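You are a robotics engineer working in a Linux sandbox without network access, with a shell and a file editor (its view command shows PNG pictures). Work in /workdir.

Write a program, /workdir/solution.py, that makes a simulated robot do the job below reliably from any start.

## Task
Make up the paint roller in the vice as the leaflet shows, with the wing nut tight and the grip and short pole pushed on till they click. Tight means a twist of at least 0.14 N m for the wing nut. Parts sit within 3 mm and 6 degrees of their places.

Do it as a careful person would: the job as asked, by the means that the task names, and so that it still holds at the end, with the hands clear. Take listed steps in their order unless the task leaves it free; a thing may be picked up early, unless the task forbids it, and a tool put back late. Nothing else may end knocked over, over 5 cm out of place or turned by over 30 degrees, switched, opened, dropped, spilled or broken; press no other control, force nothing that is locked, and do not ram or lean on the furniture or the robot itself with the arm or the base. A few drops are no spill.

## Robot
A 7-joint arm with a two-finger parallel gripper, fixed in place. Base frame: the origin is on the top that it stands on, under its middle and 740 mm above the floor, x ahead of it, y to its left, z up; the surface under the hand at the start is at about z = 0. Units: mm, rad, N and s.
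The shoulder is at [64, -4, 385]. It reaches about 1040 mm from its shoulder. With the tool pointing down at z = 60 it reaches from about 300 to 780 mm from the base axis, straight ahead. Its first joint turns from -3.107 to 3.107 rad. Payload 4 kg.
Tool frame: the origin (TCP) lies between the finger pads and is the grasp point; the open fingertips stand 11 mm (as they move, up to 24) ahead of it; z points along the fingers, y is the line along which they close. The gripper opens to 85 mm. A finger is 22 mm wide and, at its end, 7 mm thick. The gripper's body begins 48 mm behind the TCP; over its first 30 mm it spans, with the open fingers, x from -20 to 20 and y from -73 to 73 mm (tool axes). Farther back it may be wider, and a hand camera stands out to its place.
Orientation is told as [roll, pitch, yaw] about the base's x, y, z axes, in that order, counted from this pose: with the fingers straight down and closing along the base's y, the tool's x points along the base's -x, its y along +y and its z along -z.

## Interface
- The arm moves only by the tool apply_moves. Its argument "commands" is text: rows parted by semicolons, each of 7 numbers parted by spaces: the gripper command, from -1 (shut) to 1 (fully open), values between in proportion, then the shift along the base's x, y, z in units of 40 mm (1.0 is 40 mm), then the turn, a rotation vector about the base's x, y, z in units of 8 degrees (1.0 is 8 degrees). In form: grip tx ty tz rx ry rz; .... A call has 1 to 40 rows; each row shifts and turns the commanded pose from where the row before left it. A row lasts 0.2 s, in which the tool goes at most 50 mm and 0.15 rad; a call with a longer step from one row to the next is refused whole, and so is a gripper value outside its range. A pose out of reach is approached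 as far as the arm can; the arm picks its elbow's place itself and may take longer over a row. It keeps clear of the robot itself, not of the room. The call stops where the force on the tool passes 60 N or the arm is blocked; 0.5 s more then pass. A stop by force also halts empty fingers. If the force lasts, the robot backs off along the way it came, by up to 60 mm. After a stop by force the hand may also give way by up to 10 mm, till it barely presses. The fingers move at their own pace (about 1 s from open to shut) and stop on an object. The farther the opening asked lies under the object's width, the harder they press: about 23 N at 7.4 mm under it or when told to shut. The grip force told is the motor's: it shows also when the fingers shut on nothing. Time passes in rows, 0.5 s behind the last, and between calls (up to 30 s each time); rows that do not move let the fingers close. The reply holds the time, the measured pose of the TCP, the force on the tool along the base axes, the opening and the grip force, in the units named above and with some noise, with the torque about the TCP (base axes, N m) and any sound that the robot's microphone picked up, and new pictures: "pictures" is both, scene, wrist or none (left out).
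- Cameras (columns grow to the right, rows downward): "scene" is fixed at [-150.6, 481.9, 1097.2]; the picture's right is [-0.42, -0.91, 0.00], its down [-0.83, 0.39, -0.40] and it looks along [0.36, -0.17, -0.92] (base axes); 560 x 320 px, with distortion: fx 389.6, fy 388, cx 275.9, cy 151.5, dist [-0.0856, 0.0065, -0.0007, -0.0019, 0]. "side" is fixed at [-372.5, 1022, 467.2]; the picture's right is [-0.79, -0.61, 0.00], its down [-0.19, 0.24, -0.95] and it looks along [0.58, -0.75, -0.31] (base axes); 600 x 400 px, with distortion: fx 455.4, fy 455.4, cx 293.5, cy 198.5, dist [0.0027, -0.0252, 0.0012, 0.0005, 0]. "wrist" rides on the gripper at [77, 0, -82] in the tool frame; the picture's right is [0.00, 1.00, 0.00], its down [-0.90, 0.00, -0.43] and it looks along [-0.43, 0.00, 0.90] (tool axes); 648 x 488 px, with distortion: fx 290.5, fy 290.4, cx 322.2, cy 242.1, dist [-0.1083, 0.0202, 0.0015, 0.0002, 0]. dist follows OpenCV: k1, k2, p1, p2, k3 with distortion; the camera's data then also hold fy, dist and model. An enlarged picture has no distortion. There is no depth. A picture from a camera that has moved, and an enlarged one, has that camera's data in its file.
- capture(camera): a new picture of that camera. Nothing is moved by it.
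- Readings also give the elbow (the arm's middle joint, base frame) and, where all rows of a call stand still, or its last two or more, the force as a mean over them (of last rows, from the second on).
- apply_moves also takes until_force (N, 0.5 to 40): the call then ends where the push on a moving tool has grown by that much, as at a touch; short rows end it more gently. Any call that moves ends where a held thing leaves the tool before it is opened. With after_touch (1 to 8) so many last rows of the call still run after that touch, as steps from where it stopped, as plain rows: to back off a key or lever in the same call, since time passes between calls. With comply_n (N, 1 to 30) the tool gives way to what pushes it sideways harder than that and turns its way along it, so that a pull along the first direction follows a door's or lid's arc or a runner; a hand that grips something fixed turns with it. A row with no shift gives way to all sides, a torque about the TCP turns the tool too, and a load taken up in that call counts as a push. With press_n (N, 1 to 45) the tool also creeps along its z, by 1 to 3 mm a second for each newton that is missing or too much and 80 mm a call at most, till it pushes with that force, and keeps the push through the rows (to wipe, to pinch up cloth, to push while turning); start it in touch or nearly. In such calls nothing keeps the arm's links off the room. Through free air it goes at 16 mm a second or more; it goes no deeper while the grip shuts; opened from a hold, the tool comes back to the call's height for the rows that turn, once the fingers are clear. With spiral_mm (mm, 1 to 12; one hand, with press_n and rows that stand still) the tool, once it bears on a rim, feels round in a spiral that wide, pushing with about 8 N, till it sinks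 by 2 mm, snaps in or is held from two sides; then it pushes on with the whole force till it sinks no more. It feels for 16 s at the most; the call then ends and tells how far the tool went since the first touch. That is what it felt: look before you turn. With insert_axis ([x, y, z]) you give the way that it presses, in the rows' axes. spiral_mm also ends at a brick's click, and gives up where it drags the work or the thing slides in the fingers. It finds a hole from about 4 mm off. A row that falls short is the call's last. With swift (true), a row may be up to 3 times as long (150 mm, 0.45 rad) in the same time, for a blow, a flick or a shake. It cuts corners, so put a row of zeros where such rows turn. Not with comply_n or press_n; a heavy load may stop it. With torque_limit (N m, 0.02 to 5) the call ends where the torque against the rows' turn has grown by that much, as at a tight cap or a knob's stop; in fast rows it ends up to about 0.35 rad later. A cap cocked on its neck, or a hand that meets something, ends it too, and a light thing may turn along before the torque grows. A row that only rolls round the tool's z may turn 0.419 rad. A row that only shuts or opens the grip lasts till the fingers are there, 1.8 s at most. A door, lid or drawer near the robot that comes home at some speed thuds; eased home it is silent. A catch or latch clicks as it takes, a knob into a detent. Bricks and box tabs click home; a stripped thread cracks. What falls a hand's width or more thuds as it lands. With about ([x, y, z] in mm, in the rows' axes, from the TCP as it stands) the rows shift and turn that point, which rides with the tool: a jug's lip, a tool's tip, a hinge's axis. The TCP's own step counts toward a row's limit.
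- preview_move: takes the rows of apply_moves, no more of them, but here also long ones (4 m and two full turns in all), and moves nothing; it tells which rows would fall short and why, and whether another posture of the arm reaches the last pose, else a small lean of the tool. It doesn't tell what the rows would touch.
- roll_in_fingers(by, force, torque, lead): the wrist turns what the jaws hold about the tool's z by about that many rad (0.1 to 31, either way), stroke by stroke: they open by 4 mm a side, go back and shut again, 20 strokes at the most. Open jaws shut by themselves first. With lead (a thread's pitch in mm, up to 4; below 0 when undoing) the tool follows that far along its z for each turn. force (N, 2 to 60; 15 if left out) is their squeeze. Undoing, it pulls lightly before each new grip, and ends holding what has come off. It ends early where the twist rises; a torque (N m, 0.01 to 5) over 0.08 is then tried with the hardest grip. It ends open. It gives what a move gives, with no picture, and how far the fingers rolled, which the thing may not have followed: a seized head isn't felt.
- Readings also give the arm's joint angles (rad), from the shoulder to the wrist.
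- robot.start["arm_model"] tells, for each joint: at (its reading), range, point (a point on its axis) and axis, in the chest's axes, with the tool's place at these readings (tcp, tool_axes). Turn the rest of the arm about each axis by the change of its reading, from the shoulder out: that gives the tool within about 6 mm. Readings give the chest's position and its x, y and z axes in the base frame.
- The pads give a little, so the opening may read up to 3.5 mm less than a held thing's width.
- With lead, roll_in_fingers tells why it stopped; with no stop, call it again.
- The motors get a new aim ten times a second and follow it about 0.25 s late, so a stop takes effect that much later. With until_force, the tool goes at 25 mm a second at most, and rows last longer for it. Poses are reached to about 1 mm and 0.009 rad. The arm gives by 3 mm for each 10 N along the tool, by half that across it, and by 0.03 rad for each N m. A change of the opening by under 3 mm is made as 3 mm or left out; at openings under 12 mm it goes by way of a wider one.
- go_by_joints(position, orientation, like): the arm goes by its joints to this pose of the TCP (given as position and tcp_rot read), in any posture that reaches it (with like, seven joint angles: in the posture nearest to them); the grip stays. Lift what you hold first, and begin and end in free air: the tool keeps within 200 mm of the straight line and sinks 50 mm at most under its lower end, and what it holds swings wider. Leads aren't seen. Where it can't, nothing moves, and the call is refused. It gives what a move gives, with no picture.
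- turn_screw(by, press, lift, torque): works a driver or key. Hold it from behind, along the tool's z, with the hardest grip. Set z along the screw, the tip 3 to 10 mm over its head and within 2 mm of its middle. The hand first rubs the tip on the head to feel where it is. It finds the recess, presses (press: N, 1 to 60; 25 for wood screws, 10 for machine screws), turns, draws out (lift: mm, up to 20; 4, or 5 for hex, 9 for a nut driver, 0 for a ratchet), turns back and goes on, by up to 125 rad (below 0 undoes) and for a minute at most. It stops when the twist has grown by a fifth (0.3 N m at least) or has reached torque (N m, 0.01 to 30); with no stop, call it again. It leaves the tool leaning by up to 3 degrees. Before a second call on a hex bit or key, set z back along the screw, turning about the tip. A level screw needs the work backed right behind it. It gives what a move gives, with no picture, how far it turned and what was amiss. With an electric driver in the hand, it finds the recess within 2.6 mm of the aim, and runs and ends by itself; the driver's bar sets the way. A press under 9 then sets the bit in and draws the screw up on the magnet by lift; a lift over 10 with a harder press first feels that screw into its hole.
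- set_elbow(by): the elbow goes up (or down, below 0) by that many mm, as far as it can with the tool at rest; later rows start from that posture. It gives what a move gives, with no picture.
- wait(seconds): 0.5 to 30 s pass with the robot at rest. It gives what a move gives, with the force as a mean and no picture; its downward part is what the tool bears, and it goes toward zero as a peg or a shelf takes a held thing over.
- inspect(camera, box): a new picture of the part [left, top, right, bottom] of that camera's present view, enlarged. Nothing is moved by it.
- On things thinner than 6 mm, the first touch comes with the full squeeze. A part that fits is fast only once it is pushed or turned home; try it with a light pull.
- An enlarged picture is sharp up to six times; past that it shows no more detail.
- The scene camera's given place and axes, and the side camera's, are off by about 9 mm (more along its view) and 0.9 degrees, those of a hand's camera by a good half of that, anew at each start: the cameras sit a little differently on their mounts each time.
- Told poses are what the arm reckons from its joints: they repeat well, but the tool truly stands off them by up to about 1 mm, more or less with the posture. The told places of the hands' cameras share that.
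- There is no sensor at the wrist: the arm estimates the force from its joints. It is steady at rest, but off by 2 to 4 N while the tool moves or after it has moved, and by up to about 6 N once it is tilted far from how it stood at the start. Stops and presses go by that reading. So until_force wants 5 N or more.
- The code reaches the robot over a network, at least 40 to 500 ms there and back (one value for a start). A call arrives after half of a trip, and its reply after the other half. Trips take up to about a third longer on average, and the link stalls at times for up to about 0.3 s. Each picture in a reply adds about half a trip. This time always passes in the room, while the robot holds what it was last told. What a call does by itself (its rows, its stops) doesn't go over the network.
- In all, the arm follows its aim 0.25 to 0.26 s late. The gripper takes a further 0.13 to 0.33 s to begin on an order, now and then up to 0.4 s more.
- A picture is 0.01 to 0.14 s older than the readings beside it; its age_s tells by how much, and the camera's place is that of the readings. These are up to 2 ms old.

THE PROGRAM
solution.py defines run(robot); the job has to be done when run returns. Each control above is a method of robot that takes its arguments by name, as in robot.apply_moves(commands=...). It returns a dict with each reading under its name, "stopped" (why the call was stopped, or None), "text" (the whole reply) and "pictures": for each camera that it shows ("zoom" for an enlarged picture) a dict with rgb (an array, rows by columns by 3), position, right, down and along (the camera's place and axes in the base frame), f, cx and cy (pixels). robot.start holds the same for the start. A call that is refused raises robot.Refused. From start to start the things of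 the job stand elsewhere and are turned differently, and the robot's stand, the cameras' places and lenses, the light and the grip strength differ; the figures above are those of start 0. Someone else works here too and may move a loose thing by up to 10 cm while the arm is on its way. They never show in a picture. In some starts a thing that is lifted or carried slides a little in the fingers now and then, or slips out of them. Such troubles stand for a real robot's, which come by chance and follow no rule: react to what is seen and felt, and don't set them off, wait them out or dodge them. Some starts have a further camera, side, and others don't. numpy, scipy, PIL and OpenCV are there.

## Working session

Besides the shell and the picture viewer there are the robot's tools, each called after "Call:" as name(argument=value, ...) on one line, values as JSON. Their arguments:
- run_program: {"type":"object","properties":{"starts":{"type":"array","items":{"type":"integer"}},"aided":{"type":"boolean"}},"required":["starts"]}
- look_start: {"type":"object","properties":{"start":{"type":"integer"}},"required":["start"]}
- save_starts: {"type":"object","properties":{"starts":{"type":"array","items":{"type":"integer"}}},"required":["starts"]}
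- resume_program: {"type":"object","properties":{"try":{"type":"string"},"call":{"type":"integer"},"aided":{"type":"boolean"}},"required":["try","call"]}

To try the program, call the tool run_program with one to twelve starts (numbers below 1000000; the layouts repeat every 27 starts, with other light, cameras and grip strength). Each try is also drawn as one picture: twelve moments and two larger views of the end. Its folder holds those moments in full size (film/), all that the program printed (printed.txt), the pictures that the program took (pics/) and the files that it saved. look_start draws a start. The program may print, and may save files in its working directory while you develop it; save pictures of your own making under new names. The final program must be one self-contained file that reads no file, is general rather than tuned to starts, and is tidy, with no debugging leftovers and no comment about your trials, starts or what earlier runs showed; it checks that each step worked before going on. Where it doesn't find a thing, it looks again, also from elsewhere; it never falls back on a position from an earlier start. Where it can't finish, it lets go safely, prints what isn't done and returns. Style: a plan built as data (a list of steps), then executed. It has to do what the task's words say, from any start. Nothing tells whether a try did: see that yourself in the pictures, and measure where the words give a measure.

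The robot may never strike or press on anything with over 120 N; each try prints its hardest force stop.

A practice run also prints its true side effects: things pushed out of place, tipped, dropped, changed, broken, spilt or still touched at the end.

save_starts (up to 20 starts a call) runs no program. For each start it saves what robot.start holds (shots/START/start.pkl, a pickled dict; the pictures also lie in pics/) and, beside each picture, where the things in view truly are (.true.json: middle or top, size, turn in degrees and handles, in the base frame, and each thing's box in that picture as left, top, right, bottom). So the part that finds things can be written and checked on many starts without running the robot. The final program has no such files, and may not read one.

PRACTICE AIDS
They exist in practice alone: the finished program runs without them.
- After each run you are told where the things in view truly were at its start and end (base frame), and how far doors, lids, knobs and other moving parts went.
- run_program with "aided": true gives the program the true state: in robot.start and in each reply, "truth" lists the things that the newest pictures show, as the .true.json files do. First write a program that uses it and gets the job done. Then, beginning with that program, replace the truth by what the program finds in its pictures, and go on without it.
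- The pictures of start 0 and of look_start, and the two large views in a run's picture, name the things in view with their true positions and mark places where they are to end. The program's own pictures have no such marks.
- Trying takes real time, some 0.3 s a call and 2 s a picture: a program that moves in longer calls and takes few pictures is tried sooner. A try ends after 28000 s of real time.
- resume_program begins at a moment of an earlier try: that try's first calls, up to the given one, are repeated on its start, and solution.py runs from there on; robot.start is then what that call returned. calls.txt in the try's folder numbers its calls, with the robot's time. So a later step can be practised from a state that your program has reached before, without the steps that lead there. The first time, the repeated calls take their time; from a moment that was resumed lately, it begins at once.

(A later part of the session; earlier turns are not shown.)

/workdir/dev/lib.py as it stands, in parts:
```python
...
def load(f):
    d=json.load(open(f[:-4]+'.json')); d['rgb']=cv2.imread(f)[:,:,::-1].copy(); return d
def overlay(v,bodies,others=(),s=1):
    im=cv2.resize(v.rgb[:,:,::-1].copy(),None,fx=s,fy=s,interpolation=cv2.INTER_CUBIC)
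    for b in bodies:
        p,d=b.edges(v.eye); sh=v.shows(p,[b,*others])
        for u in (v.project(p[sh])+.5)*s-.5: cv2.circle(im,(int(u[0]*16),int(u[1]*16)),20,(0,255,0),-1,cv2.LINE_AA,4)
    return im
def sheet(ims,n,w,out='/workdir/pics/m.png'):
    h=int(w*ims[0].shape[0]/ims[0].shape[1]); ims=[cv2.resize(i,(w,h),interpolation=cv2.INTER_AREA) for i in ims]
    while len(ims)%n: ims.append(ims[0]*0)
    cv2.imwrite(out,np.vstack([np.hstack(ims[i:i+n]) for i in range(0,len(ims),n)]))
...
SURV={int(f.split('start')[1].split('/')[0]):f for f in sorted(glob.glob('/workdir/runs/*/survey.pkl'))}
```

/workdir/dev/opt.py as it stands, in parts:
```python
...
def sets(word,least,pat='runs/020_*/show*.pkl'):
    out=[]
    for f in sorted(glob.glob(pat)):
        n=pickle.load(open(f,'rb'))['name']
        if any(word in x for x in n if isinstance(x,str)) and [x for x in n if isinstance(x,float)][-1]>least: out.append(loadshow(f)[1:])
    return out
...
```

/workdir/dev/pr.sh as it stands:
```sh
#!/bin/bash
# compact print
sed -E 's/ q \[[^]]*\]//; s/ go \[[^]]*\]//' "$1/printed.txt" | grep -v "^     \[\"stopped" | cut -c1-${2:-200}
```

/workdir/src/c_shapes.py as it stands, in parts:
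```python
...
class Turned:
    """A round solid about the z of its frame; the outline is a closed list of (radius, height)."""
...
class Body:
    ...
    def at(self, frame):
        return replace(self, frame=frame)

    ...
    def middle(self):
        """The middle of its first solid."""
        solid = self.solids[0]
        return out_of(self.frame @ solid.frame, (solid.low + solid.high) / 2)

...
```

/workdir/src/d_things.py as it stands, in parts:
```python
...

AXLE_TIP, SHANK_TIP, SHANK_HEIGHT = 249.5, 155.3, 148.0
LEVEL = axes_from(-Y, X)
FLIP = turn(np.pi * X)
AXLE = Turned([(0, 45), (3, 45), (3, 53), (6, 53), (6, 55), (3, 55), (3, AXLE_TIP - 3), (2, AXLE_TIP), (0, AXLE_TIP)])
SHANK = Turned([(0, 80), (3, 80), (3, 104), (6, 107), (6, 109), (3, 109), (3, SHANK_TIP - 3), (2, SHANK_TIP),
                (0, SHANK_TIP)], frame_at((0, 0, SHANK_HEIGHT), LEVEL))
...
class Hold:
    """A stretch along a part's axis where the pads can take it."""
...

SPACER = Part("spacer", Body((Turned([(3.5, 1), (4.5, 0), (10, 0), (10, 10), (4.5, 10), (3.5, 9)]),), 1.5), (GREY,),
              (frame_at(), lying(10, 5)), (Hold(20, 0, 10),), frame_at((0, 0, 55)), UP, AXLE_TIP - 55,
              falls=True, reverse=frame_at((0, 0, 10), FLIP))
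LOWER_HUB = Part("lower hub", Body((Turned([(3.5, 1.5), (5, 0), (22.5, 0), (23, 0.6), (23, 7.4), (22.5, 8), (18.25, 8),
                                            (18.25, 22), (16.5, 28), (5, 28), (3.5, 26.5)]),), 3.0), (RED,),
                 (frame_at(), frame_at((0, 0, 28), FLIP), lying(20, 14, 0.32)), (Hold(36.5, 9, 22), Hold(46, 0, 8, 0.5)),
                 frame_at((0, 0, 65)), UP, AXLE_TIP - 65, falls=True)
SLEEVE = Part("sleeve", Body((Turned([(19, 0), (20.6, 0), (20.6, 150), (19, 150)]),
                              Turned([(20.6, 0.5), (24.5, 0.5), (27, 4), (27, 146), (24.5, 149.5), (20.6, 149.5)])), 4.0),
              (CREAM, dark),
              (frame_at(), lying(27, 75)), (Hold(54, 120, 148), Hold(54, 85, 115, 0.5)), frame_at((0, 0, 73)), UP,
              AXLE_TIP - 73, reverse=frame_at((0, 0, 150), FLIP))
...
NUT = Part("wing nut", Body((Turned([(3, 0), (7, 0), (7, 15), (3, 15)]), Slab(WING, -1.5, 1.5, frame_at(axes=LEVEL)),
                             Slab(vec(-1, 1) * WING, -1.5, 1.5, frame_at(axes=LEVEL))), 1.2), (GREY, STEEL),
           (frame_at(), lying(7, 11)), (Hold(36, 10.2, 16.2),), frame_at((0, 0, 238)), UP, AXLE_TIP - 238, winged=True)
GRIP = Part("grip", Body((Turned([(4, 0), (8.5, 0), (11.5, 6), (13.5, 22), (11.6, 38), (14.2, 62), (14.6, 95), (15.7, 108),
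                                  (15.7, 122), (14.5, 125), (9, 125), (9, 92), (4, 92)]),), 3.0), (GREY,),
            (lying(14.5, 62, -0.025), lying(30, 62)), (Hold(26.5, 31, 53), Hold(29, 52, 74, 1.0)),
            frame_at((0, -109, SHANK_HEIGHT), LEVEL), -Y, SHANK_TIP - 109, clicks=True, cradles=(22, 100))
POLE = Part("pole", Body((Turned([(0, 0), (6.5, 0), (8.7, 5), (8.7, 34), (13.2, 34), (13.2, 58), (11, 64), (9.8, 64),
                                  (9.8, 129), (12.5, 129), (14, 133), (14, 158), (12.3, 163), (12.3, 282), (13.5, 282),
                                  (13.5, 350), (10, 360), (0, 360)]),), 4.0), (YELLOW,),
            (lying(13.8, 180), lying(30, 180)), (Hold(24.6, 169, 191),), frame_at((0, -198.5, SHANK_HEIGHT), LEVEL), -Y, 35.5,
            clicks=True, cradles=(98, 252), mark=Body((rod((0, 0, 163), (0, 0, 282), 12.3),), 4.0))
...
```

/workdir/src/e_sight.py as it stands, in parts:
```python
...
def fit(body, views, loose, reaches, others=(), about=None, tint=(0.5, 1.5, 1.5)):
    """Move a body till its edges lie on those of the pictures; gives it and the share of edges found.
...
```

```bash
cd /workdir; ls shots; cat runs/020_start9/printed.txt | tail -60; ls runs/020_start9; python3 -c "
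import json
d=json.load(open('shots/0/pics/000_scene.true.json')) if __import__('os').path.exists('shots/0/pics/000_scene.true.json') else None
print(json.dumps(d)[:3000])"
```

```text
0
1
10
11
12
13
2
3
4
5
6
7
8
9
[58s c52] leaflet [ 152.11 -183.44    0.  ] 0.51
[100s c60] examine sleeve [406.52  99.01  75.27] [-0.   -0.01  1.  ] 0.4 [0.39]
     show 1
[104s c67] examine sleeve [ -29.24 -149.63   75.11] [-0. -0.  1.] 0.12 [0.11]
     show 2
[107s c70] examine sleeve [-112.25 -233.47   26.88] [0.28 0.96 0.  ] 0.09 [0.08, 0.08, 0.06, 0.06, 0.05, 0.05]
     show 3
[109s c73] examine sleeve [  -1.33 -182.48   74.98] [0.   0.01 1.  ] 0.06 [0.06]
     show 4
[115s c82] examine sleeve [531.15 623.06  74.87] [0.   0.01 1.  ] 0.05 [0.05]
     show 5
[120s c86] examine sleeve [-104.88  322.01   75.  ] [-0.  0.  1.] 0.11 [0.11, 0.07, 0.06, 0.06, 0.06, 0.06]
     show 6
[149s c96] examine pole [ 406.   -144.28   28.69] [ 0. -1.  0.] 0.56 [0.56, 0.26, 0.23, 0.2, 0.18, 0.17]
     show 7
[172s c105] examine grip [200.77   8.05  30.55] [ 0. -1.  0.] 0.57 [0.56, 0.38, 0.38, 0.34, 0.33, 0.32]
     show 8
[186s c114] examine lower hub [249.01 378.32  13.4 ] [-0.  0. -1.] 0.78 [0.78, 0.23, 0.22, 0.21, 0.2, 0.2]
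     show 9
[200s c122] examine upper hub [314.19 296.65  12.93] [-0. -0.  1.] 0.66 [0.67, 0.24, 0.24, 0.21, 0.21, 0.2]
     show 10
[219s c130] examine spacer [439.51 277.78   4.09] [-0.   -0.01  1.  ] 0.61 [0.61, 0.23, 0.23, 0.2, 0.2, 0.18]
     show 11
[240s c136] examine wing nut [ 409.92 -340.78    7.49] [-0.02 -0.01  1.  ] 0.11 [0.11, 0.11, 0.11, 0.11, 0.11, 0.1]
     show 12
[254s c146] examine wing nut [205.05 565.81   7.32] [-0.03 -0.    1.  ] 0.21 [0.21, 0.21, 0.13, 0.13, 0.13, 0.1]
     show 13
[269s c154] examine wing nut [275.25 501.58   6.43] [ 0.99 -0.12  0.03] 0.5 [0.48, 0.48, 0.31, 0.2, 0.19, 0.19]
     show 14
[283s c166] examine wing nut [193.27 -56.23   6.59] [ 0.   -0.01  1.  ] 0.23 [0.23, 0.22, 0.21, 0.21, 0.17, 0.17]
     show 15
[294s c175] examine wing nut [198.92 692.97   7.45] [0.01 0.01 1.  ] 0.14 [0.14, 0.14, 0.14, 0.14, 0.13, 0.1]
     show 16
[306s c183] examine wing nut [199.07 626.43   6.69] [ 0.99 -0.13 -0.01] 0.18 [0.17, 0.13, 0.12, 0.12, 0.12, 0.12]
     show 17
[331s c204] wire [310.45 200.63  -0.08] [310.3  200.37 249.42] [310.28  45.18 147.75] 0.37
     show 18
spacer bush ([440.0, 277.0, 5.0], 83.0, 0)
roller hub0 ([314.0, 296.0, 14.0], -137.0, 0)
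fleece sleeve ([406.0, 98.0, 75.0], 160.0, 0)
roller hub1 ([249.0, 378.0, 14.0], 122.0, 180)
wing nut ([278.0, 501.0, 7.0], 83.0, 90)
roller grip ([201.0, 8.0, 30.0], -177.0, 90)
short click pole ([406.0, -145.0, 30.0], -180.0, 90)
leaflet ([559.0, 21.0, 133.0], -88.0, 0)
candle bulb ([398.0, 517.0, 32.0], 90.0, 0)
candle tube ([205.0, 560.0, 21.0], 90.0, 0)
glass dish ([380.0, 645.0, 7.0], 90.0, 0)
right window ([762.0, 653.0, 537.0], None, None)
sleeve (array([406.52,  99.01,  75.27]), array([-0.  , -0.01,  1.  ]))
pole (array([ 406.  , -144.28,   28.69]), array([ 0., -1.,  0.]))
grip (array([200.77,   8.05,  30.55]), array([ 0., -1.,  0.]))
lower hub (array([314.19, 296.65,  12.93]), array([-0., -0.,  1.]))
upper hub (array([249.01, 378.32,  13.4 ]), array([-0.,  0., -1.]))
spacer (array([439.51, 277.78,   4.09]), array([-0.  , -0.01,  1.  ]))
wing nut (array([275.25, 501.58,   6.43]), array([ 0.99, -0.12,  0.03]))
[[  0.    -0.9   -0.43  76.84]
 [  1.     0.     0.     0.12]
 [ -0.    -0.43   0.9  -81.33]
 [  0.     0.     0.     1.  ]] 538.7
calls.txt
film
film.png
pics
printed.txt
show001.jpg
show001.pkl
show002.jpg
show002.pkl
show003.jpg
show003.pkl
show004.jpg
show004.pkl
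show005.jpg
show005.pkl
show006.jpg
show006.pkl
show007.jpg
show007.pkl
show008.jpg
show008.pkl
show009.jpg
show009.pkl
show010.jpg
show010.pkl
show011.jpg
show011.pkl
show012.jpg
show012.pkl
show013.jpg
show013.pkl
show014.jpg
show014.pkl
show015.jpg
show015.pkl
show016.jpg
show016.pkl
show017.jpg
show017.pkl
show018.jpg
show018.pkl
solution.py
{"time_s": 0.0, "things": [{"name": "spacer bush", "centre": [139.0, 374.0, 5.0], "size": [20.0, 20.0, 10.0], "yaw": 126.0, "tilt": 0, "foot_top_z": [0.0, 10.0], "box": [264, 205, 270, 213]}, {"name": "roller hub", "centre": [117.0, 487.0, 14.0], "size": [46.0, 46.0, 28.0], "yaw": 20.0, "tilt": 0, "foot_top_z": [0.0, 28.0], "box": [226, 224, 242, 240]}, {"name": "fleece sleeve", "centre": [263.0, 502.0, 75.0], "size": [54.0, 54.0, 150.0], "yaw": 23.0, "tilt": 0, "foot_top_z": [0.0, 150.0], "box": [193, 163, 220, 199]}, {"name": "roller hub", "centre": [146.0, 638.0, 14.0], "size": [46.0, 46.0, 28.0], "yaw": 127.0, "tilt": 180, "foot_top_z": [0.0, 28.0], "box": [171, 235, 188, 252]}, {"name": "wing nut", "centre": [358.0, 379.0, 7.0], "size": [36.0, 14.0, 22.0], "yaw": -168.0, "tilt": 90, "foot_top_z": [0.0, 14.0], "box": [232, 143, 242, 153]}, {"name": "roller grip", "centre": [151.0, 258.0, 30.0], "size": [32.0, 32.0, 125.0], "yaw": -177.0, "tilt": 90, "foot_top_z": [13.0, 47.0], "box": [281, 174, 323, 199]}, {"name": "short click pole", "centre": [356.0, 105.0, 30.0], "size": [30.0, 30.0, 360.0], "yaw": -180.0, "tilt": 90, "foot_top_z": [14.0, 46.0], "box": [264, 90, 368, 136]}, {"name": "leaflet", "centre": [503.0, 301.0, 133.0], "size": [420.0, 193.0, 265.0], "yaw": -89.0, "tilt": 0, "foot_top_z": [0.0, 265.0], "box": [154, 14, 313, 151]}]}
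```

```bash
cd /workdir; cat dev/lay.py; python3 dev/lay.py | head -150; ls runs; cat dev/t21.py
```

```text
import json,glob,pickle,numpy as np
np.set_printoptions(precision=1,suppress=True,linewidth=200)
def things(s):
    T={}
    for f in glob.glob(f'shots/{s}/pics/*.true.json'):
        for t in json.load(open(f))['things']:
            T[t['name']+(str(t['tilt']) if 'hub' in t['name'] else '')]=t
    return T
def frame(T):
    g=np.array(T['roller grip']['centre'][:2]);p=np.array(T['short click pole']['centre'][:2])
    a=np.arctan2(*(p-g)[::-1])-np.arctan2(-153,205); a=np.radians(round(np.degrees(a)/5)*5)
    R=np.array([[np.cos(a),-np.sin(a)],[np.sin(a),np.cos(a)]]); return g-R@[-109,-192.5],R,a
if __name__=='__main__':
  for s in range(14):
    T=things(s); d=pickle.load(open(f'shots/{s}/start.pkl','rb'))
    if 'roller grip' not in T or 'short click pole' not in T: print(s,'?',list(T), d['position']); continue
    o,R,a=frame(T)
    print(s,'axle',o,np.degrees(a),'j1',R.T@(np.array([60,0])-o),'tcp',d['position'],{k.split()[-1]:[int(x) for x in R.T@(np.array(t['centre'][:2])-o)]+([int(t['yaw']-np.degrees(a))] if k in('wing nut','roller grip','short click pole','leaflet') else []) for k,t in T.items()})
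0 axle [260.  450.5] 0.0 j1 [-200.  -450.5] tcp [357.9, 284.8, 482.6] {'bush': [-121, -76], 'hub0': [-143, 36], 'sleeve': [3, 51], 'hub180': [-114, 187], 'nut': [98, -71, -168], 'grip': [-109, -192, -177], 'pole': [96, -345, -180], 'leaflet': [243, -149, -89]}
1 ? [] [393.0, 237.3, 430.9]
2 axle [310.  500.5] 0.0 j1 [-250.  -500.5] tcp [265.7, 360.5, 410.6] {'bush': [-242, -79], 'hub0': [-118, 14], 'sleeve': [103, 105], 'hub180': [-96, 208], 'nut': [-37, 129, 129], 'grip': [-109, -192, -177], 'pole': [96, -345, 180], 'leaflet': [248, -163, -87]}
3 axle [310.  500.5] 0.0 j1 [-250.  -500.5] tcp [487.3, 240.2, 405.8] {'bush': [-138, 29], 'hub0': [-140, 154], 'sleeve': [66, 37], 'hub180': [78, 210], 'nut': [69, -119, -11], 'grip': [-109, -192, -177], 'pole': [96, -345, -180], 'leaflet': [239, -161, -91]}
4 axle [360.   77.2] 45.0 j1 [-266.7  157.5] tcp [445.8, -310.9, 390.3] {'bush': [175, 95], 'hub0': [-194, 58], 'sleeve': [64, 61], 'hub180': [-70, 170], 'nut': [96, -116, -138], 'grip': [-109, -192, -177], 'pole': [96, -344, -180]}
5 axle [310.  400.5] 0.0 j1 [-250.  -400.5] tcp [416.2, 184.6, 390.6] {'bush': [41, 146], 'hub0': [89, 78], 'sleeve': [-84, 57], 'hub180': [-12, 227], 'nut': [-12, 118, -88], 'grip': [-109, -192, -177], 'pole': [96, -345, -180], 'leaflet': [252, -112, -90]}
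6 axle [210.  500.5] 0.0 j1 [-150.  -500.5] tcp [426.5, 227.4, 443.7] {'bush': [-176, 5], 'hub0': [-78, 187], 'sleeve': [146, 186], 'hub180': [-64, 105], 'nut': [-86, 35, 21], 'grip': [-109, -192, -177], 'pole': [96, -345, -180], 'leaflet': [230, -173, -90]}
7 axle [310.  400.5] 0.0 j1 [-250.  -400.5] tcp [512.6, 178.4, 442.9] {'bush': [-125, -26], 'hub0': [195, 233], 'sleeve': [96, 4], 'hub180': [94, 154], 'nut': [-6, 220, 126], 'grip': [-109, -192, -177], 'pole': [96, -345, 180], 'leaflet': [254, -166, -91]}
8 axle [310.  500.5] 0.0 j1 [-250.  -500.5] tcp [160.0, 431.0, 385.5] {'bush': [154, 167], 'hub0': [-75, 69], 'sleeve': [98, -99], 'hub180': [2, 145], 'nut': [-245, -22, -162], 'grip': [-109, -192, -177], 'pole': [96, -345, -180]}
9 axle [310.  200.5] 0.0 j1 [-250.  -200.5] tcp [451.3, -6.0, 421.0] {'bush': [130, 76], 'hub0': [4, 95], 'sleeve': [96, -102], 'hub180': [-61, 177], 'nut': [-32, 300, 83], 'grip': [-109, -192, -177], 'pole': [96, -345, -180], 'leaflet': [249, -179, -88]}
10 axle [572.2 134. ] -45.0 j1 [-267.4 -457. ] tcp [447.2, 106.6, 424.2] {'bush': [-84, -47], 'hub0': [167, 88], 'sleeve': [-234, -15], 'hub180': [1, 88], 'nut': [-21, -165, 216], 'grip': [-108, -192, 183], 'pole': [96, -344, 180]}
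11 ? [] [25.0, 440.5, 403.9]
12 ? [] [146.6, 436.0, 427.5]
13 axle [310.  400.5] 0.0 j1 [-250.  -400.5] tcp [449.9, 94.4, 477.9] {'bush': [-82, 38], 'hub0': [-98, -33], 'sleeve': [122, 239], 'hub180': [-39, 192], 'nut': [29, 124, -80], 'grip': [-109, -192, -177], 'pole': [96, -345, -180]}
002_start0
003_start0
004_start0
005_start0
006_start0
007_start0
008_start0
009_start0
010_start0
011_start0
012_start0
013_start0
014_start0
015_start0
016_start0
017_start0
017_start1
018_start10
018_start11
018_start12
018_start13
018_start2
018_start3
018_start4
018_start5
018_start6
018_start7
018_start8
018_start9
019_start0
019_start12
019_start4
019_start9
020_start0
020_start4
020_start7
020_start9
exec(open('dev/opt.py').read())
if sys.argv[1]=='a':
    S=sets('sleeve',.33); print(len(S))
    mk=lambda p:Body((Turned([(p[0],0),(p[1],0),(p[1],150),(p[0],150)]),Turned([(p[1],p[5]),(p[2],p[5]),(p[3],p[4]),(p[3],150-p[4]),(p[2],150-p[5]),(p[1],150-p[5])])),4.)
    p,F=tune(mk,[19,20.6,24.5,27,4,.5],S,(1,.5,.25))
    sheet([overlay(v,[mk(p).at(f)]) for (V,_),f in zip(S,F) for v in V][:6],3,640)
    S=sets('hub',.6); print(len(S))
    mk=lambda p:Body((Turned([(p[0],p[1]),(p[2],0),(p[3]-p[4],0),(p[3],p[4]),(p[3],8-p[4]),(p[3]-p[4],8),(p[5],8),(p[5],p[6]),(p[7],28),(p[2],28),(p[0],28-p[1])]),),3.)
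    tune(mk,[3.5,1.5,5,23,.55,18.25,22,16.5],S,(.25,.12))
else:
    S=sets('grip',.5); print(len(S))
    H=[0,6,14,22,30,38,50,62,80,95,108,122,125]
    mk=lambda p:Body((Turned([(4,0)]+list(zip(p,H))+[(9,125),(9,92),(4,92)]),),3.)
    tune(mk,[8.5,11.5,12.8,13.5,12.6,11.6,12.9,14.2,14.4,14.6,15.7,15.7,14.5],S,(.5,.25))
    S=sets('spacer',.55); print(len(S))
    mk=lambda p:Body((Turned([(p[0],p[1]),(p[2],0),(p[3],0),(p[3],10),(p[2],10),(p[0],10-p[1])]),),1.5)
    tune(mk,[3.5,1,4.5,10],S,(.2,.1))
    S=sets('wire',.3); print(len(S))
    def mk(p):
        A=Turned([(0,45),(p[0],45),(p[0],p[1]-p[2]),(p[3],p[1]),(0,p[1])])
        Sh=Turned([(0,80),(p[0],80),(p[0],p[4]),(p[5],p[6]),(p[5],109),(p[0],109),(p[0],p[7]-p[8]),(p[9],p[7]),(0,p[7])],frame_at((0,0,148),LEVEL))
        return Body((A,Sh),1.5)
    tune(mk,[3,249.5,2,2,104,6,107,155.3,2,2],S,(.4,.2,.1),loose=(1,1,1,.002,.002,.01),reach=(1,.7,.5))
```

View /workdir/runs/020_start9/film.png

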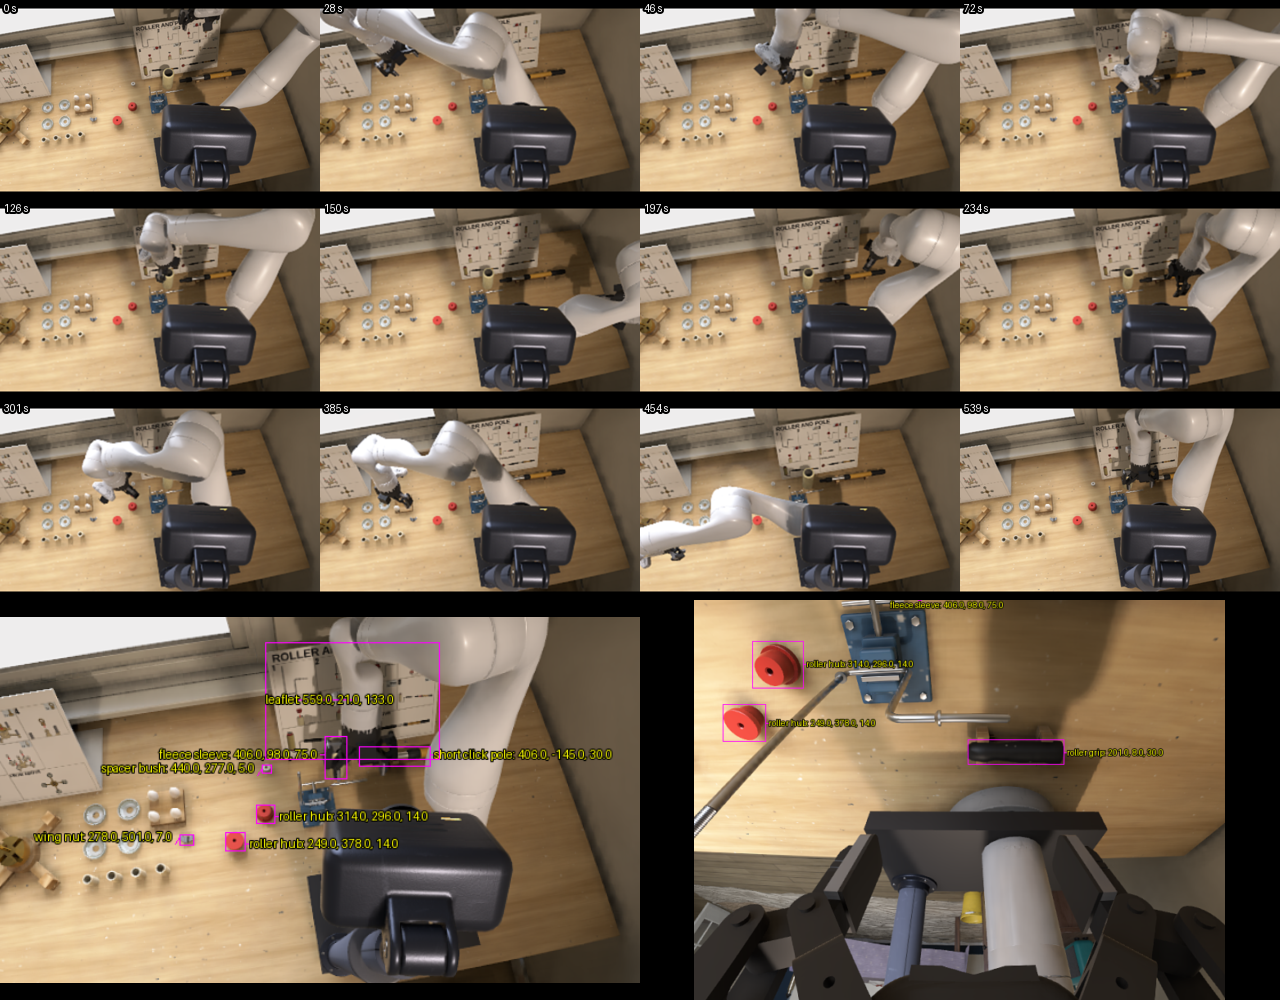

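```bash
cd /workdir; python3 - <<'E'
import re
p='src/d_things.py'; s=open(p).read()
s=s.replace("AXLE_TIP, SHANK_TIP, SHANK_HEIGHT = 249.5, 155.3, 148.0","AXLE_TIP, SHANK_TIP, SHANK_HEIGHT = 250.2, 155.3, 148.0")
s=s.replace("(3, AXLE_TIP - 3), (2, AXLE_TIP)","(3, AXLE_TIP - 2.4), (2, AXLE_TIP)")
s=s.replace("(3, 104), (6, 107), (6, 109), (3, 109), (3, SHANK_TIP - 3)","(3, 104.2), (5.4, 106.6), (5.4, 109), (3, 109), (3, SHANK_TIP - 2.4)")
s=s.replace("[(3.5, 1), (4.5, 0), (10, 0), (10, 10), (4.5, 10), (3.5, 9)]","[(3.4, 1), (4.5, 0), (10, 0), (10, 10), (4.5, 10), (3.4, 9)]")
s=s.replace("""[(3.5, 1.5), (5, 0), (22.5, 0), (23, 0.6), (23, 7.4), (22.5, 8), (18.25, 8),
                                            (18.25, 22), (16.5, 28), (5, 28), (3.5, 26.5)]""","""[(3.4, 1), (5, 0), (23, 0), (23, 8), (18.75, 8), (18.75, 21.75), (16.6, 28),
                                            (5, 28), (3.4, 27)]""")
s=s.replace("Hold(36.5, 9, 22)","Hold(37.5, 9, 22)")
s=s.replace("""Turned([(19, 0), (20.6, 0), (20.6, 150), (19, 150)]),
                              Turned([(20.6, 0.5), (24.5, 0.5), (27, 4), (27, 146), (24.5, 149.5), (20.6, 149.5)])""","""Turned([(19, 0), (20.85, 0), (20.85, 150), (19, 150)]),
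                              Turned([(20.85, 0), (25.25, 0), (27.25, 3.5), (27.25, 146.5), (25.25, 150), (20.85, 150)])""")
s=s.replace("""[(4, 0), (8.5, 0), (11.5, 6), (13.5, 22), (11.6, 38), (14.2, 62), (14.6, 95), (15.7, 108),
                                  (15.7, 122), (14.5, 125), (9, 125), (9, 92), (4, 92)]""","""[(4, 0), (9, 0), (12.1, 6), (13.2, 14), (14, 22), (12.9, 30), (11.7, 38), (12.9, 50),
                                  (14, 62), (14.6, 80), (14.4, 95), (15.2, 108), (15.9, 122), (15.7, 125), (9, 125), (9, 92),
                                  (4, 92)]""")
open(p,'w').write(s)
E
cat > dev/t22.py <<'E'
exec(open('dev/opt.py').read())
for word,part,least in (('sleeve',SLEEVE,.33),('hub',LOWER_HUB,.45),('grip',GRIP,.4),('spacer',SPACER,.5),('pole',POLE,.4),('nut',NUT,.38)):
    S=sets(word,least)
    r=[fit(part.body.at(f),V,(2,2,1,.05,.05,.05),(2,1.5,1)) for V,f in S]
    print(word,[(round(s,2),b.middle.round(1).tolist()) for b,s in r])
    if word=='sleeve': sheet([overlay(v,[b]) for (V,_),(b,_) in zip(S,r) for v in V][:6],3,640)
E
python3 dev/t22.py
```

```text
sleeve [(0.55, [262.8, 502.1, 74.5]), (0.5, [363.1, 166.6, 74.4]), (0.52, [405.5, 403.4, 75.8]), (0.48, [406.4, 98.8, 74.6])]
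hub [(0.79, [146.1, 638.2, 11.9]), (0.86, [116.8, 486.6, 12.8]), (0.88, [189.9, 148.3, 12.3]), (0.89, [181.7, -19.3, 13.4]), (0.84, [403.1, 553.5, 14.3]), (0.83, [504.2, 632.3, 14.6]), (0.85, [249.0, 378.3, 12.9]), (0.8, [314.2, 296.7, 12.8])]
grip [(0.75, [150.5, 257.6, 30.0]), (0.66, [420.3, -136.1, 28.8]), (0.66, [200.6, 206.1, 31.2]), (0.66, [200.6, 8.0, 29.9])]
spacer [(0.71, [139.6, 374.1, 4.2]), (0.68, [417.3, 269.2, 3.3]), (0.68, [185.6, 372.7, 6.7]), (0.62, [439.5, 277.8, 4.1])]
pole [(0.6, [355.6, 104.7, 29.3]), (0.66, [673.8, -99.2, 29.6]), (0.42, [405.1, 44.8, 30.7]), (0.56, [406.0, -144.3, 28.7])]
nut [(0.61, [358.6, 375.1, 6.9]), (0.61, [515.6, 62.9, 6.1]), (0.51, [300.9, 617.2, 8.0]), (0.5, [275.3, 501.6, 6.5])]
```

View /workdir/pics/m.png

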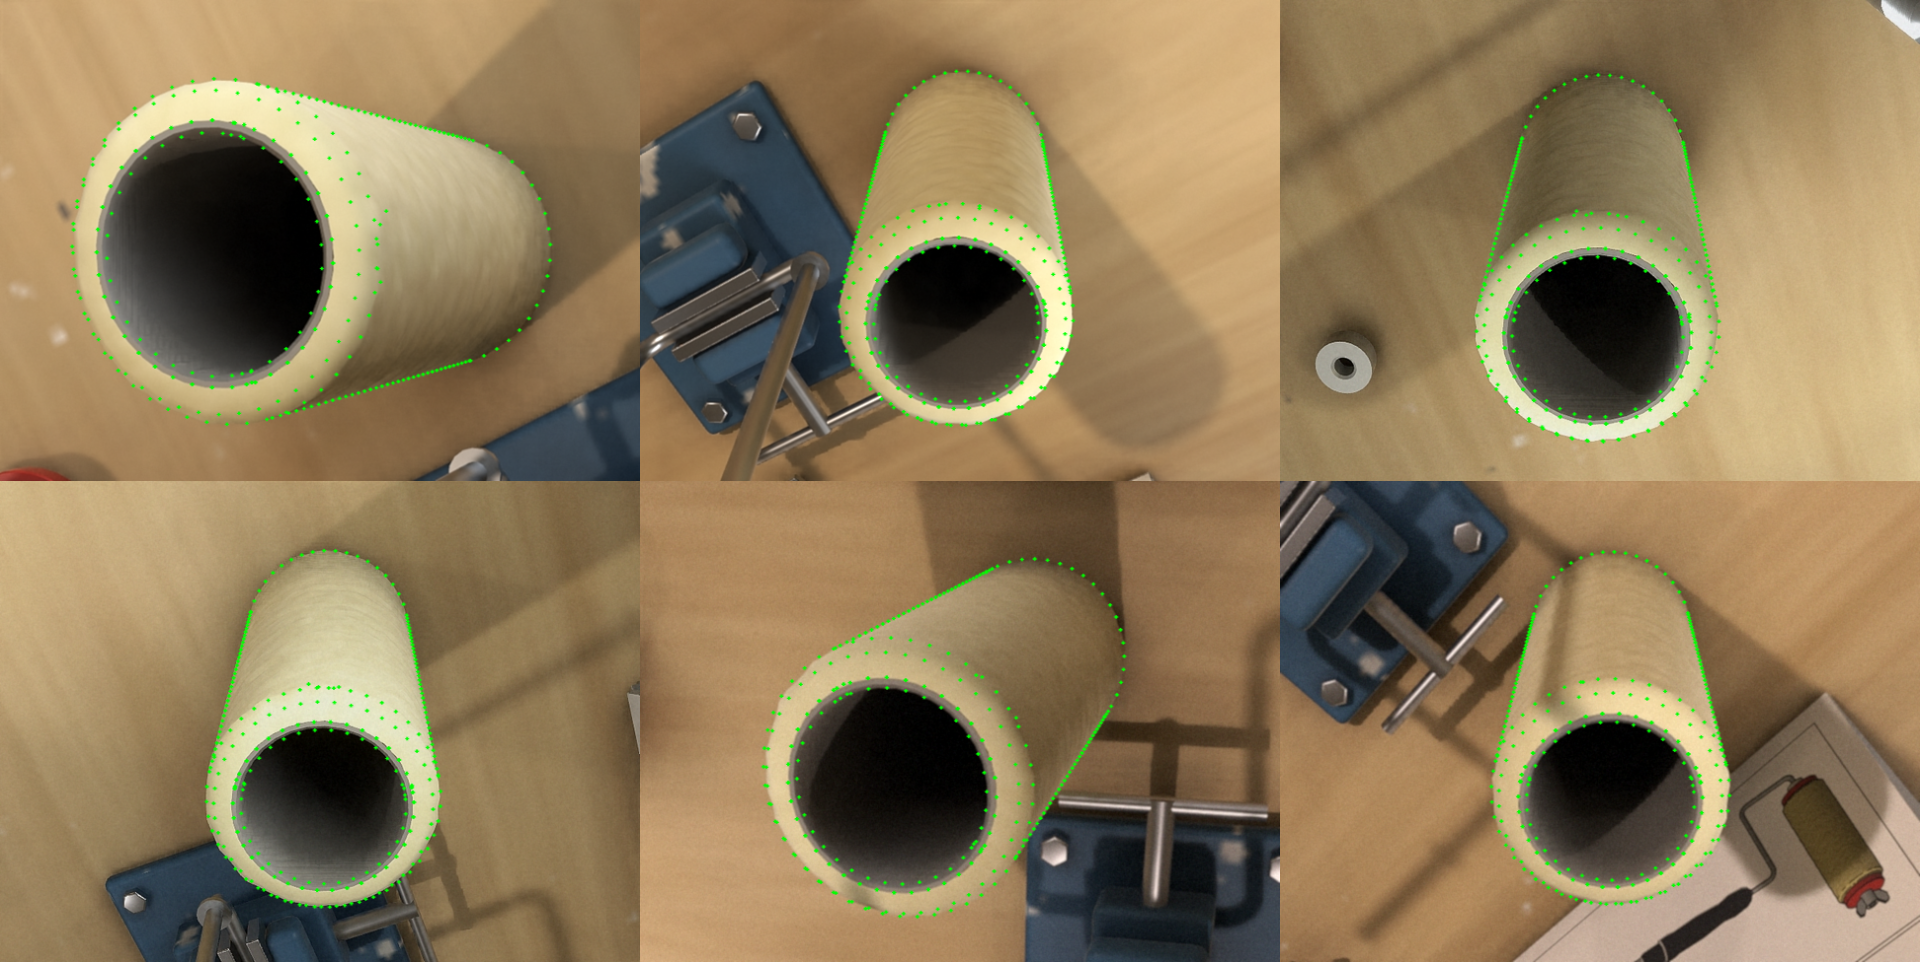

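```bash
cd /workdir; cat dev/t18.py; cat dev/collect1.py | tail -30; python3 - <<'E'
exec(open('dev/lib.py').read())
d=pickle.load(open(SURV[1],'rb')); print(d.keys()); print({k:v for k,v in d.items() if k!='views'})
print(SURV)
E
```

```text
exec(open('dev/t17.py').read().split("if __name__")[0])
names={'spacer':'spacer bush','sleeve':'fleece sleeve','wing nut':'wing nut','grip':'roller grip','pole':'short click pole','lower hub':'roller hub0','upper hub':'roller hub180'}
ims=[]
for s in map(int,sys.argv[1:]):
    d,V=views_of(SURV[s]); m,B=cal[s]; W=[V[0]]+V[2:]; T=truth(s); t0=time.time()
    for v in W: v.remount(m)
    L=max([fit(LEAFLET_FACE.at(B@frame_at((145,y,0))),W,(15,15,0,0,0,.04),(20,14,10,6,4,2),tint=(.2,1.5,1.5)) for y in range(-200,-90,20)],key=lambda r:r[1])[0].frame
    fx=[STAND,COLUMN,LEAFLET.at(L),VICE.at(B),ROOM.at(B)]
    M=Map(W,B,fx); known=[VICE.at(B),LEAFLET.at(L)]; print('start',s,round(time.time()-t0,1))
    for part in PARTS:
        G=M.guesses(part,known); mid=lambda b:skin(b)[:,:3].mean(0)
        groups=[]
        for sc,b in G[:400]:
            c=out_of(b.frame,((part.mark or b).solids[0].low+(part.mark or b).solids[0].high)/2)
            if all(length(c[:2]-g[1][:2])>25 for g in groups): groups.append((sc,c,b))
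            if len(groups)==10: break
        groups=[(sc+f,c,b2,f) for sc,c,b in groups for b2,f in [fit(b,W,(5,5,0,0,0,.1),(8,5,3,2),fx)]]; groups.sort(key=lambda g:-g[0])
        tc=T.get(names[part.name],{}).get('centre',[0,0,0])
        print('  ',part.name,[(round(float(sc),2),round(f,2),int(length(c[:2]-tc[:2]))) for sc,c,b,f in groups[:4]],round(time.time()-t0,1))
        best=min(groups,key=lambda g:length(g[1][:2]-tc[:2])) if any(tc) else groups[0]
        known.append(best[2])
        if part.cradles: known.append(cradles_at(part.cradles).at(best[2].frame))
    C=M.clutter(known); t=M.tones(10,[])[...,1:]; im=np.clip(128+np.stack([t[...,1]*400,0*t[...,0],t[...,0]*600],-1),0,255).astype(np.uint8)
    for sl in C.solids: cv2.polylines(im,[((sl.outline-M.plan.corner[:2])/2).astype(np.int32)],True,(255,255,255))
    ims.append(im[::-1])
sheet(ims,3,600)
def blue_spot(views):
    votes = np.zeros((100, 100), np.float32)
    for view in views:
        blue = (view.tones[..., 1] < -0.05) & (view.tones[..., 1] + view.tones[..., 2] < -0.15)
        if blue.any():
            points = view.on_level(np.argwhere(blue)[:, ::-1], 15)
            areas = (length(points - view.eye) / view.lens[0, 0]) ** 2 * (length(points) < 850)
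            votes += np.histogram2d(*points.T[:2], 100, [(-1000, 1000)] * 2, weights=areas)[0]
    cell = np.array(np.unravel_index(cv2.GaussianBlur(votes, (0, 0), 2).argmax(), votes.shape))
    near = np.argwhere(votes > 0)
    near = near[length(near - cell) < 4]
    weights = votes[tuple(near.T)]
    return (vec(*(np.average(near, 0, weights) * 20 - 990), 15) if weights.sum() > 1000 else None)

def run(robot):
    t0=time.time()
    things={'unknown':Body((box((-1500,1500),(-1500,1500),(0,270)),),frame=np.eye(4))}
    arm=Arm(robot,things); eyes=Eyes(arm)
    spot=blue_spot([View(p) for p in robot.start['pictures'].values()]); print(spot)
    eyes.face(spot,450,0.1,bearing(-spot))
    v=eyes.picture(); spot=blue_spot([v]); print(spot); z=eyes.zoom(spot[None],170)
    both=Body(VICE.solids+WIRE.solids,6.0)
    res=[fit(both.at(frame_at(spot*[1,1,0],turn(a*UP))@frame_at((0,40,0))),[z],(15,15,8,0,0,.2),(14,10,7,5,3,2,1.5)) for a in around(24)]
    res.sort(key=lambda r:-r[1]); print([(round(s,2),round(np.degrees(bearing(b.frame[:,0])))) for b,s in res[:6]],res[0][0].frame[:3,3],time.time()-t0)
    B=res[0][0].frame; yaw=bearing(B[:,0]); views=[v,z]
    things['room']=Body((box((325,900),(-1500,1500),(0,1500)),box((-1500,900),(-1500,-710),(0,1500))),frame=B)
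    for k,a in enumerate(around(10)):
        target=out_of(B,vec(20,20,0)+heading(a)*vec(50,200,0))
        eyes.face(target,480+50*(k%2),0.25,yaw+2*a,a+yaw); views.append(eyes.picture()); print(k,arm.reply['t'],arm.joints.round(2),round(time.time()-t0,1))
    pickle.dump(dict(B=B,views=[dict(rgb=v.rgb,told=v.told,lens=v.lens,dist=v.dist,hand=v.hand) for v in views],truth=arm.reply.get('truth')),open('survey.pkl','wb'))
dict_keys(['B', 'views', 'truth'])
{'B': array([[  0.7 ,  -0.71,   0.  , 431.78],
       [  0.71,   0.7 ,   0.  ,   5.03],
       [  0.  ,   0.  ,   1.  ,  -3.79],
       [  0.  ,   0.  ,   0.  ,   1.  ]]), 'truth': None}
{0: '/workdir/runs/017_start0/survey.pkl', 1: '/workdir/runs/017_start1/survey.pkl', 10: '/workdir/runs/018_start10/survey.pkl', 11: '/workdir/runs/018_start11/survey.pkl', 13: '/workdir/runs/018_start13/survey.pkl', 2: '/workdir/runs/018_start2/survey.pkl', 3: '/workdir/runs/018_start3/survey.pkl', 5: '/workdir/runs/018_start5/survey.pkl', 6: '/workdir/runs/018_start6/survey.pkl', 7: '/workdir/runs/018_start7/survey.pkl', 8: '/workdir/runs/018_start8/survey.pkl', 9: '/workdir/runs/018_start9/survey.pkl'}
```

```bash
cd /workdir; for r in 012 013 014; do echo == $r; bash dev/pr.sh runs/${r}_start0 170 | head -40; done
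```

```text
== 012
3.079 [0.28, -0.44, -0.05] 13.3 None (17.0, [260.0, 450.0, 243.0]) None
3.007 [0.41, -0.4, -0.01] 13.3 None (13.0, [260.0, 450.0, 243.0]) None
2.937 [0.44, -0.3, 0.1] 13.3 None (9.0, [260.0, 450.0, 243.0]) None
2.873 [0.34, -0.23, 0.05] 13.3 None (6.0, [260.0, 450.0, 243.0]) None
2.801 [0.28, -0.15, 0.09] 13.3 None (2.0, [260.0, 450.0, 243.0]) None
2.742 [0.23, -0.18, 0.43] 14.0 None (1.0, [260.0, 450.0, 243.0]) None
2.681 [0.09, -0.31, 0.77] 15.7 None (1.0, [260.0, 450.0, 243.0]) None
2.615 [0.1, -0.47, 0.77] 17.5 None (1.0, [260.0, 450.0, 243.0]) None
2.547 [0.06, -0.19, 0.87] 19.6 None (1.0, [260.0, 450.0, 243.0]) None
2.479 [0.14, -0.23, 1.01] 22.0 None (1.0, [260.0, 450.0, 243.0]) None
2.414 [0.16, -0.47, 1.24] 24.5 None (0.0, [260.0, 450.0, 243.0]) None
2.353 [0.33, -0.12, 1.41] 26.9 None (0.0, [260.0, 450.0, 243.0]) None
2.238 [-0.1, -0.43, 0.42] 23.4 None (1.0, [260.0, 450.0, 243.0]) None
2.166 [-0.22, -0.59, 0.34] 23.4 None (1.0, [260.0, 450.0, 243.0]) None
2.093 [-0.18, -0.59, 0.25] 24.1 None (1.0, [260.0, 450.0, 243.0]) None
2.021 [-0.2, -0.22, 0.21] 23.4 None (1.0, [260.0, 450.0, 243.0]) None
1.958 [-0.1, -0.47, 0.19] 23.1 None (1.0, [260.0, 450.0, 243.0]) None
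1.882 [-0.05, -0.35, 0.2] 24.1 None (1.0, [260.0, 450.0, 243.0]) None
1.812 [-0.08, -0.12, 0.17] 24.5 None (1.0, [260.0, 450.0, 243.0]) None
1.743 [-0.02, -0.16, 0.18] 24.5 None (1.0, [260.0, 450.0, 243.0]) None
1.674 [-0.46, -0.2, 0.22] 24.5 None (1.0, [260.0, 450.0, 243.0]) None
1.609 [-0.65, -0.08, 0.32] 24.1 None (1.0, [260.0, 450.0, 243.0]) None
1.543 [-0.31, 0.16, 0.19] 11.9 None (2.0, [260.0, 450.0, 243.0]) None
1.473 [-0.28, 0.07, 0.21] 11.5 None (1.0, [260.0, 450.0, 243.0]) None
1.41 [-0.48, 0.28, 0.14] 11.2 None (1.0, [260.0, 450.0, 243.0]) None
1.33 [-0.52, -0.04, -0.09] 8.8 None (1.0, [260.0, 450.0, 243.0]) None
== 013
1  t 392.5 p [260.8, 449.6, 266.2] rot [0.0, -0.003, 2.742] F [-1.8, -2.8, -3.4] T [0.45, -0.27, -0.16] w 47.6 0.0  
     ['mean force: [-2.66, -2.26, -3.21]']
2  t 394.1 p [260.2, 449.7, 335.9] rot [0.0, -0.003, 2.742] F [-1.8, -0.3, -2.9] T [0.25, -0.24, -0.16] w 47.6 0.1  
3 joints t 403.8 p [170.0, 257.8, 329.6] rot [-0.002, 0.0, -1.572] F [-1.2, 0.7, -1.5] T [-0.06, -0.16, -0.17] w 47.6 0.1  
4  t 406.6 p [150.5, 257.6, 79.7] rot [-0.002, 0.0, -1.572] F [1.8, -1.7, -2.2] T [0.3, 0.3, -0.13] w 50.8 0.0  
5  t 408.7 p [151.3, 258.1, 34.4] rot [-0.002, 0.0, -1.571] F [-0.5, -1.6, 1.0] T [0.36, -0.15, -0.23] w 50.8 0.1  
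6  t 410.4 p [150.5, 257.9, 34.5] rot [-0.004, 0.0, -1.571] F [-2.0, -1.4, 0.4] T [0.35, 0.01, -0.2] w 28.3 22.6  
     ['mean force: [-1.3, -1.5, 0.7]']
7  t 412.3 p [150.7, 258.3, 153.0] rot [-0.002, 0.0, -1.571] F [-0.9, -0.4, -2.4] T [0.11, -0.23, -0.2] w 28.3 23.3  
    truth roller grip [151.0, 258.0, 149.0] -176.0 90 [132.0, 165.0]
8  t 414.4 p [259.9, 214.1, 152.6] rot [-0.004, 0.0, -1.571] F [-2.4, -0.3, -2.9] T [0.1, -0.37, -0.21] w 28.3 22.2  
9  t 416.3 p [259.8, 225.9, 152.2] rot [-0.004, 0.0, -1.571] F [-1.2, -2.9, -1.8] T [0.43, -0.24, -0.18] w 28.3 22.8  
     ['mean force: [-1.01, -2.64, -1.8]']
    truth roller grip [260.0, 225.0, 148.0] -176.0 90 [131.0, 165.0]
13  t 420.5 p [260.0, 235.8, 152.4] rot [-0.002, 0.0, -1.571] F [-2.1, -1.6, -1.5] T [0.28, -0.41, -0.11] w 28.3 22.4  
     ['mean force: [-1.85, -1.72, -1.37]']
    truth roller grip [260.0, 235.0, 148.0] -176.0 90 [131.0, 165.0]
14  t 423.0 p [259.8, 245.5, 152.6] rot [-0.002, 0.0, -1.571] F [1.0, -2.9, -2.0] T [0.48, -0.05, -0.08] w 28.3 22.9  
     ['mean force: [1.04, -2.86, -1.97]']
    truth roller grip [260.0, 245.0, 149.0] -176.0 90 [132.0, 165.0]
15  t 425.5 p [260.1, 255.5, 152.4] rot [-0.002, 0.0, -1.571] F [-1.9, -2.3, -1.9] T [0.4, -0.37, -0.06] w 28.3 23.0  
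     ['mean force: [-2.11, -2.3, -1.94]']
    truth roller grip [260.0, 255.0, 148.0] -176.0 90 [131.0, 165.0]
16  t 428.0 p [260.0, 265.5, 152.3] rot [-0.002, 0.0, -1.571] F [-1.0, -1.6, -4.1] T [0.24, -0.24, -0.11] w 28.3 22.4  
     ['mean force: [-1.19, -1.64, -4.11]']
    truth roller grip [260.0, 265.0, 148.0] -176.0 90 [131.0, 165.0]
17  t 430.1 p [259.5, 271.9, 152.6] rot [-0.002, 0.0, -1.571] F [-1.3, -1.4, -1.3] T [0.27, -0.24, -0.08] w 28.3 22.8  
     ['mean force: [-1.6, -1.48, -1.58]']
    truth roller grip [260.0, 271.0, 148.0] -176.0 90 [132.0, 165.0]
18  t 431.9 p [260.0, 274.9, 152.2] rot [-0.002, 0.0, -1.571] F [-2.9, -1.9, -2.1] T [0.26, -0.39, -0.09] w 28.3 23.3  
     ['mean force: [-2.81, -1.77, -2.03]']
    truth roller grip [260.0, 274.0, 148.0] -175.0 90 [131.0, 165.0]
19  t 433.9 p [259.9, 277.4, 152.8] rot [-0.002, 0.0, -1.571] F [-3.5, -0.3, -1.8] T [0.04, -0.48, -0.1] w 28.3 22.7  
     ['mean force: [-3.26, -0.5, -1.91]']
    truth roller grip [260.0, 277.0, 148.0] -175.0 90 [132.0, 165.0]
20  t 435.7 p [259.8, 278.6, 152.6] rot [-0.003, -0.003, -1.573] F [-1.8, -5.0, -2.0] T [0.09, -0.27, -0.1] w 28.3 22.7  
     ['mean force: [-2.09, -5.01, -1.75]']
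    truth roller grip [260.0, 278.0, 148.0] -171.0 90 [131.0, 165.0]
21  t 437.6 p [259.6, 278.7, 152.4] rot [-0.006, -0.007, -1.574] F [-1.8, -10.8, -1.3] T [0.27, -0.34, -0.12] w 28.3 23.4  
     ['mean force: [-1.8, -10.74, -1.23]']
== 014
1  t 449.0 p [259.9, 279.8, 152.8] rot [0.0, 0.002, -1.575] F [-2.8, -1.6, -2.0] T [0.3, -0.5, -0.1] w 55.3 0.0  
     ['mean force: [-2.07, -1.64, -2.52]']
2  t 450.7 p [259.7, 279.9, 223.2] rot [0.0, 0.004, -1.575] F [-1.0, 0.6, -2.6] T [-0.13, -0.25, -0.11] w 55.3 0.1  
3  t 453.2 p [355.5, 104.5, 230.3] rot [0.002, 0.007, -1.565] F [-0.8, -1.8, -2.0] T [0.28, -0.12, -0.18] w 55.3 0.1  
4  t 455.2 p [355.4, 104.4, 80.5] rot [0.002, 0.005, -1.566] F [-1.7, 1.2, -0.3] T [-0.05, -0.27, -0.12] w 50.4 0.0  
5  t 457.3 p [355.8, 104.9, 35.3] rot [0.002, 0.005, -1.566] F [-1.5, -0.4, 1.5] T [-0.04, -0.27, -0.09] w 50.4 0.1  
6  t 459.5 p [355.6, 104.8, 35.5] rot [0.002, 0.005, -1.567] F [-2.6, 0.0, 1.8] T [-0.16, -0.26, -0.15] w 24.1 22.6  
     ['mean force: [-2.02, -0.23, 1.63]']
7  t 461.4 p [355.8, 104.9, 153.5] rot [0.005, 0.009, -1.566] F [-1.9, -0.5, -3.5] T [0.11, -0.32, -0.2] w 24.1 22.7  
    truth short click pole [356.0, 105.0, 148.0] 178.0 90 [131.0, 165.0]
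8  t 463.7 p [357.1, 14.4, 153.2] rot [-0.257, 0.007, -1.566] F [-2.6, 0.5, -3.6] T [-0.09, -0.35, -0.24] w 24.1 22.6  
9  t 465.7 p [261.1, 14.5, 153.7] rot [-0.257, 0.007, -1.566] F [-1.5, -1.6, -3.0] T [0.28, -0.22, -0.22] w 24.1 22.5  
10  t 467.6 p [261.0, 27.9, 153.6] rot [-0.257, 0.007, -1.566] F [-1.3, -2.0, -3.6] T [0.22, -0.23, -0.23] w 24.1 23.2  
     ['mean force: [-1.5, -2.12, -3.44]']
    truth short click pole [260.0, 28.0, 148.0] 180.0 90 [129.0, 168.0]
13  t 471.4 p [260.4, 37.6, 153.3] rot [-0.257, 0.007, -1.566] F [-1.3, -1.7, -3.3] T [0.32, -0.2, -0.26] w 24.1 22.9  
     ['mean force: [-1.22, -1.75, -3.43]']
    truth short click pole [260.0, 38.0, 148.0] 180.0 90 [129.0, 167.0]
14  t 473.7 p [260.7, 45.8, 153.1] rot [-0.257, 0.007, -1.567] F [-0.4, -3.2, -5.0] T [0.52, -0.04, -0.27] w 24.1 23.2  
     ['mean force: [-0.36, -3.24, -4.69]']
    truth short click pole [260.0, 46.0, 148.0] 180.0 90 [129.0, 167.0]
15  t 475.9 p [261.0, 53.7, 153.6] rot [-0.257, 0.007, -1.566] F [-1.9, -2.0, -4.2] T [0.33, -0.34, -0.26] w 24.1 22.7  
     ['mean force: [-1.79, -2.02, -4.42]']
    truth short click pole [260.0, 54.0, 148.0] 180.0 90 [129.0, 167.0]
16  t 478.0 p [261.0, 59.8, 153.2] rot [-0.257, 0.007, -1.566] F [-2.4, -2.2, -4.5] T [0.32, -0.33, -0.32] w 24.1 23.4  
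     ['mean force: [-2.21, -2.22, -4.85]']
    truth short click pole [260.0, 60.0, 148.0] 180.0 90 [129.0, 167.0]
17  t 480.1 p [261.1, 64.0, 153.1] rot [-0.257, 0.007, -1.566] F [-1.3, -1.8, -3.3] T [0.28, -0.21, -0.32] w 24.1 22.0  
     ['mean force: [-1.26, -1.88, -3.38]']
    truth short click pole [260.0, 64.0, 148.0] 180.0 90 [129.0, 167.0]
18  t 482.0 p [261.2, 67.2, 153.4] rot [-0.256, 0.005, -1.565] F [-1.5, -2.1, -4.0] T [0.29, -0.18, -0.3] w 24.1 22.7  
     ['mean force: [-1.48, -1.78, -3.42]']
    truth short click pole [260.0, 68.0, 148.0] -180.0 90 [129.0, 168.0]
19  t 483.9 p [261.2, 70.2, 153.0] rot [-0.256, 0.007, -1.566] F [0.1, -2.2, -3.1] T [0.33, -0.01, -0.32] w 24.1 22.7  
     ['mean force: [0.1, -2.1, -3.17]']
    truth short click pole [260.0, 71.0, 148.0] 180.0 90 [128.0, 167.0]
20  t 485.7 p [260.8, 71.7, 153.4] rot [-0.257, 0.003, -1.569] F [0.0, -4.4, -4.2] T [0.14, -0.07, -0.31] w 24.1 22.5  
     ['mean force: [0.23, -4.79, -3.95]', 'heard: snap']
    truth short click pole [260.0, 72.0, 148.0] -180.0 90 [129.0, 167.0]
22  t 488.0 p [260.8, 71.7, 153.4] rot [-0.257, 0.003, -1.569] F [-0.1, -4.4, -4.0] T [0.15, -0.08, -0.3] w 24.1 22.5  
```

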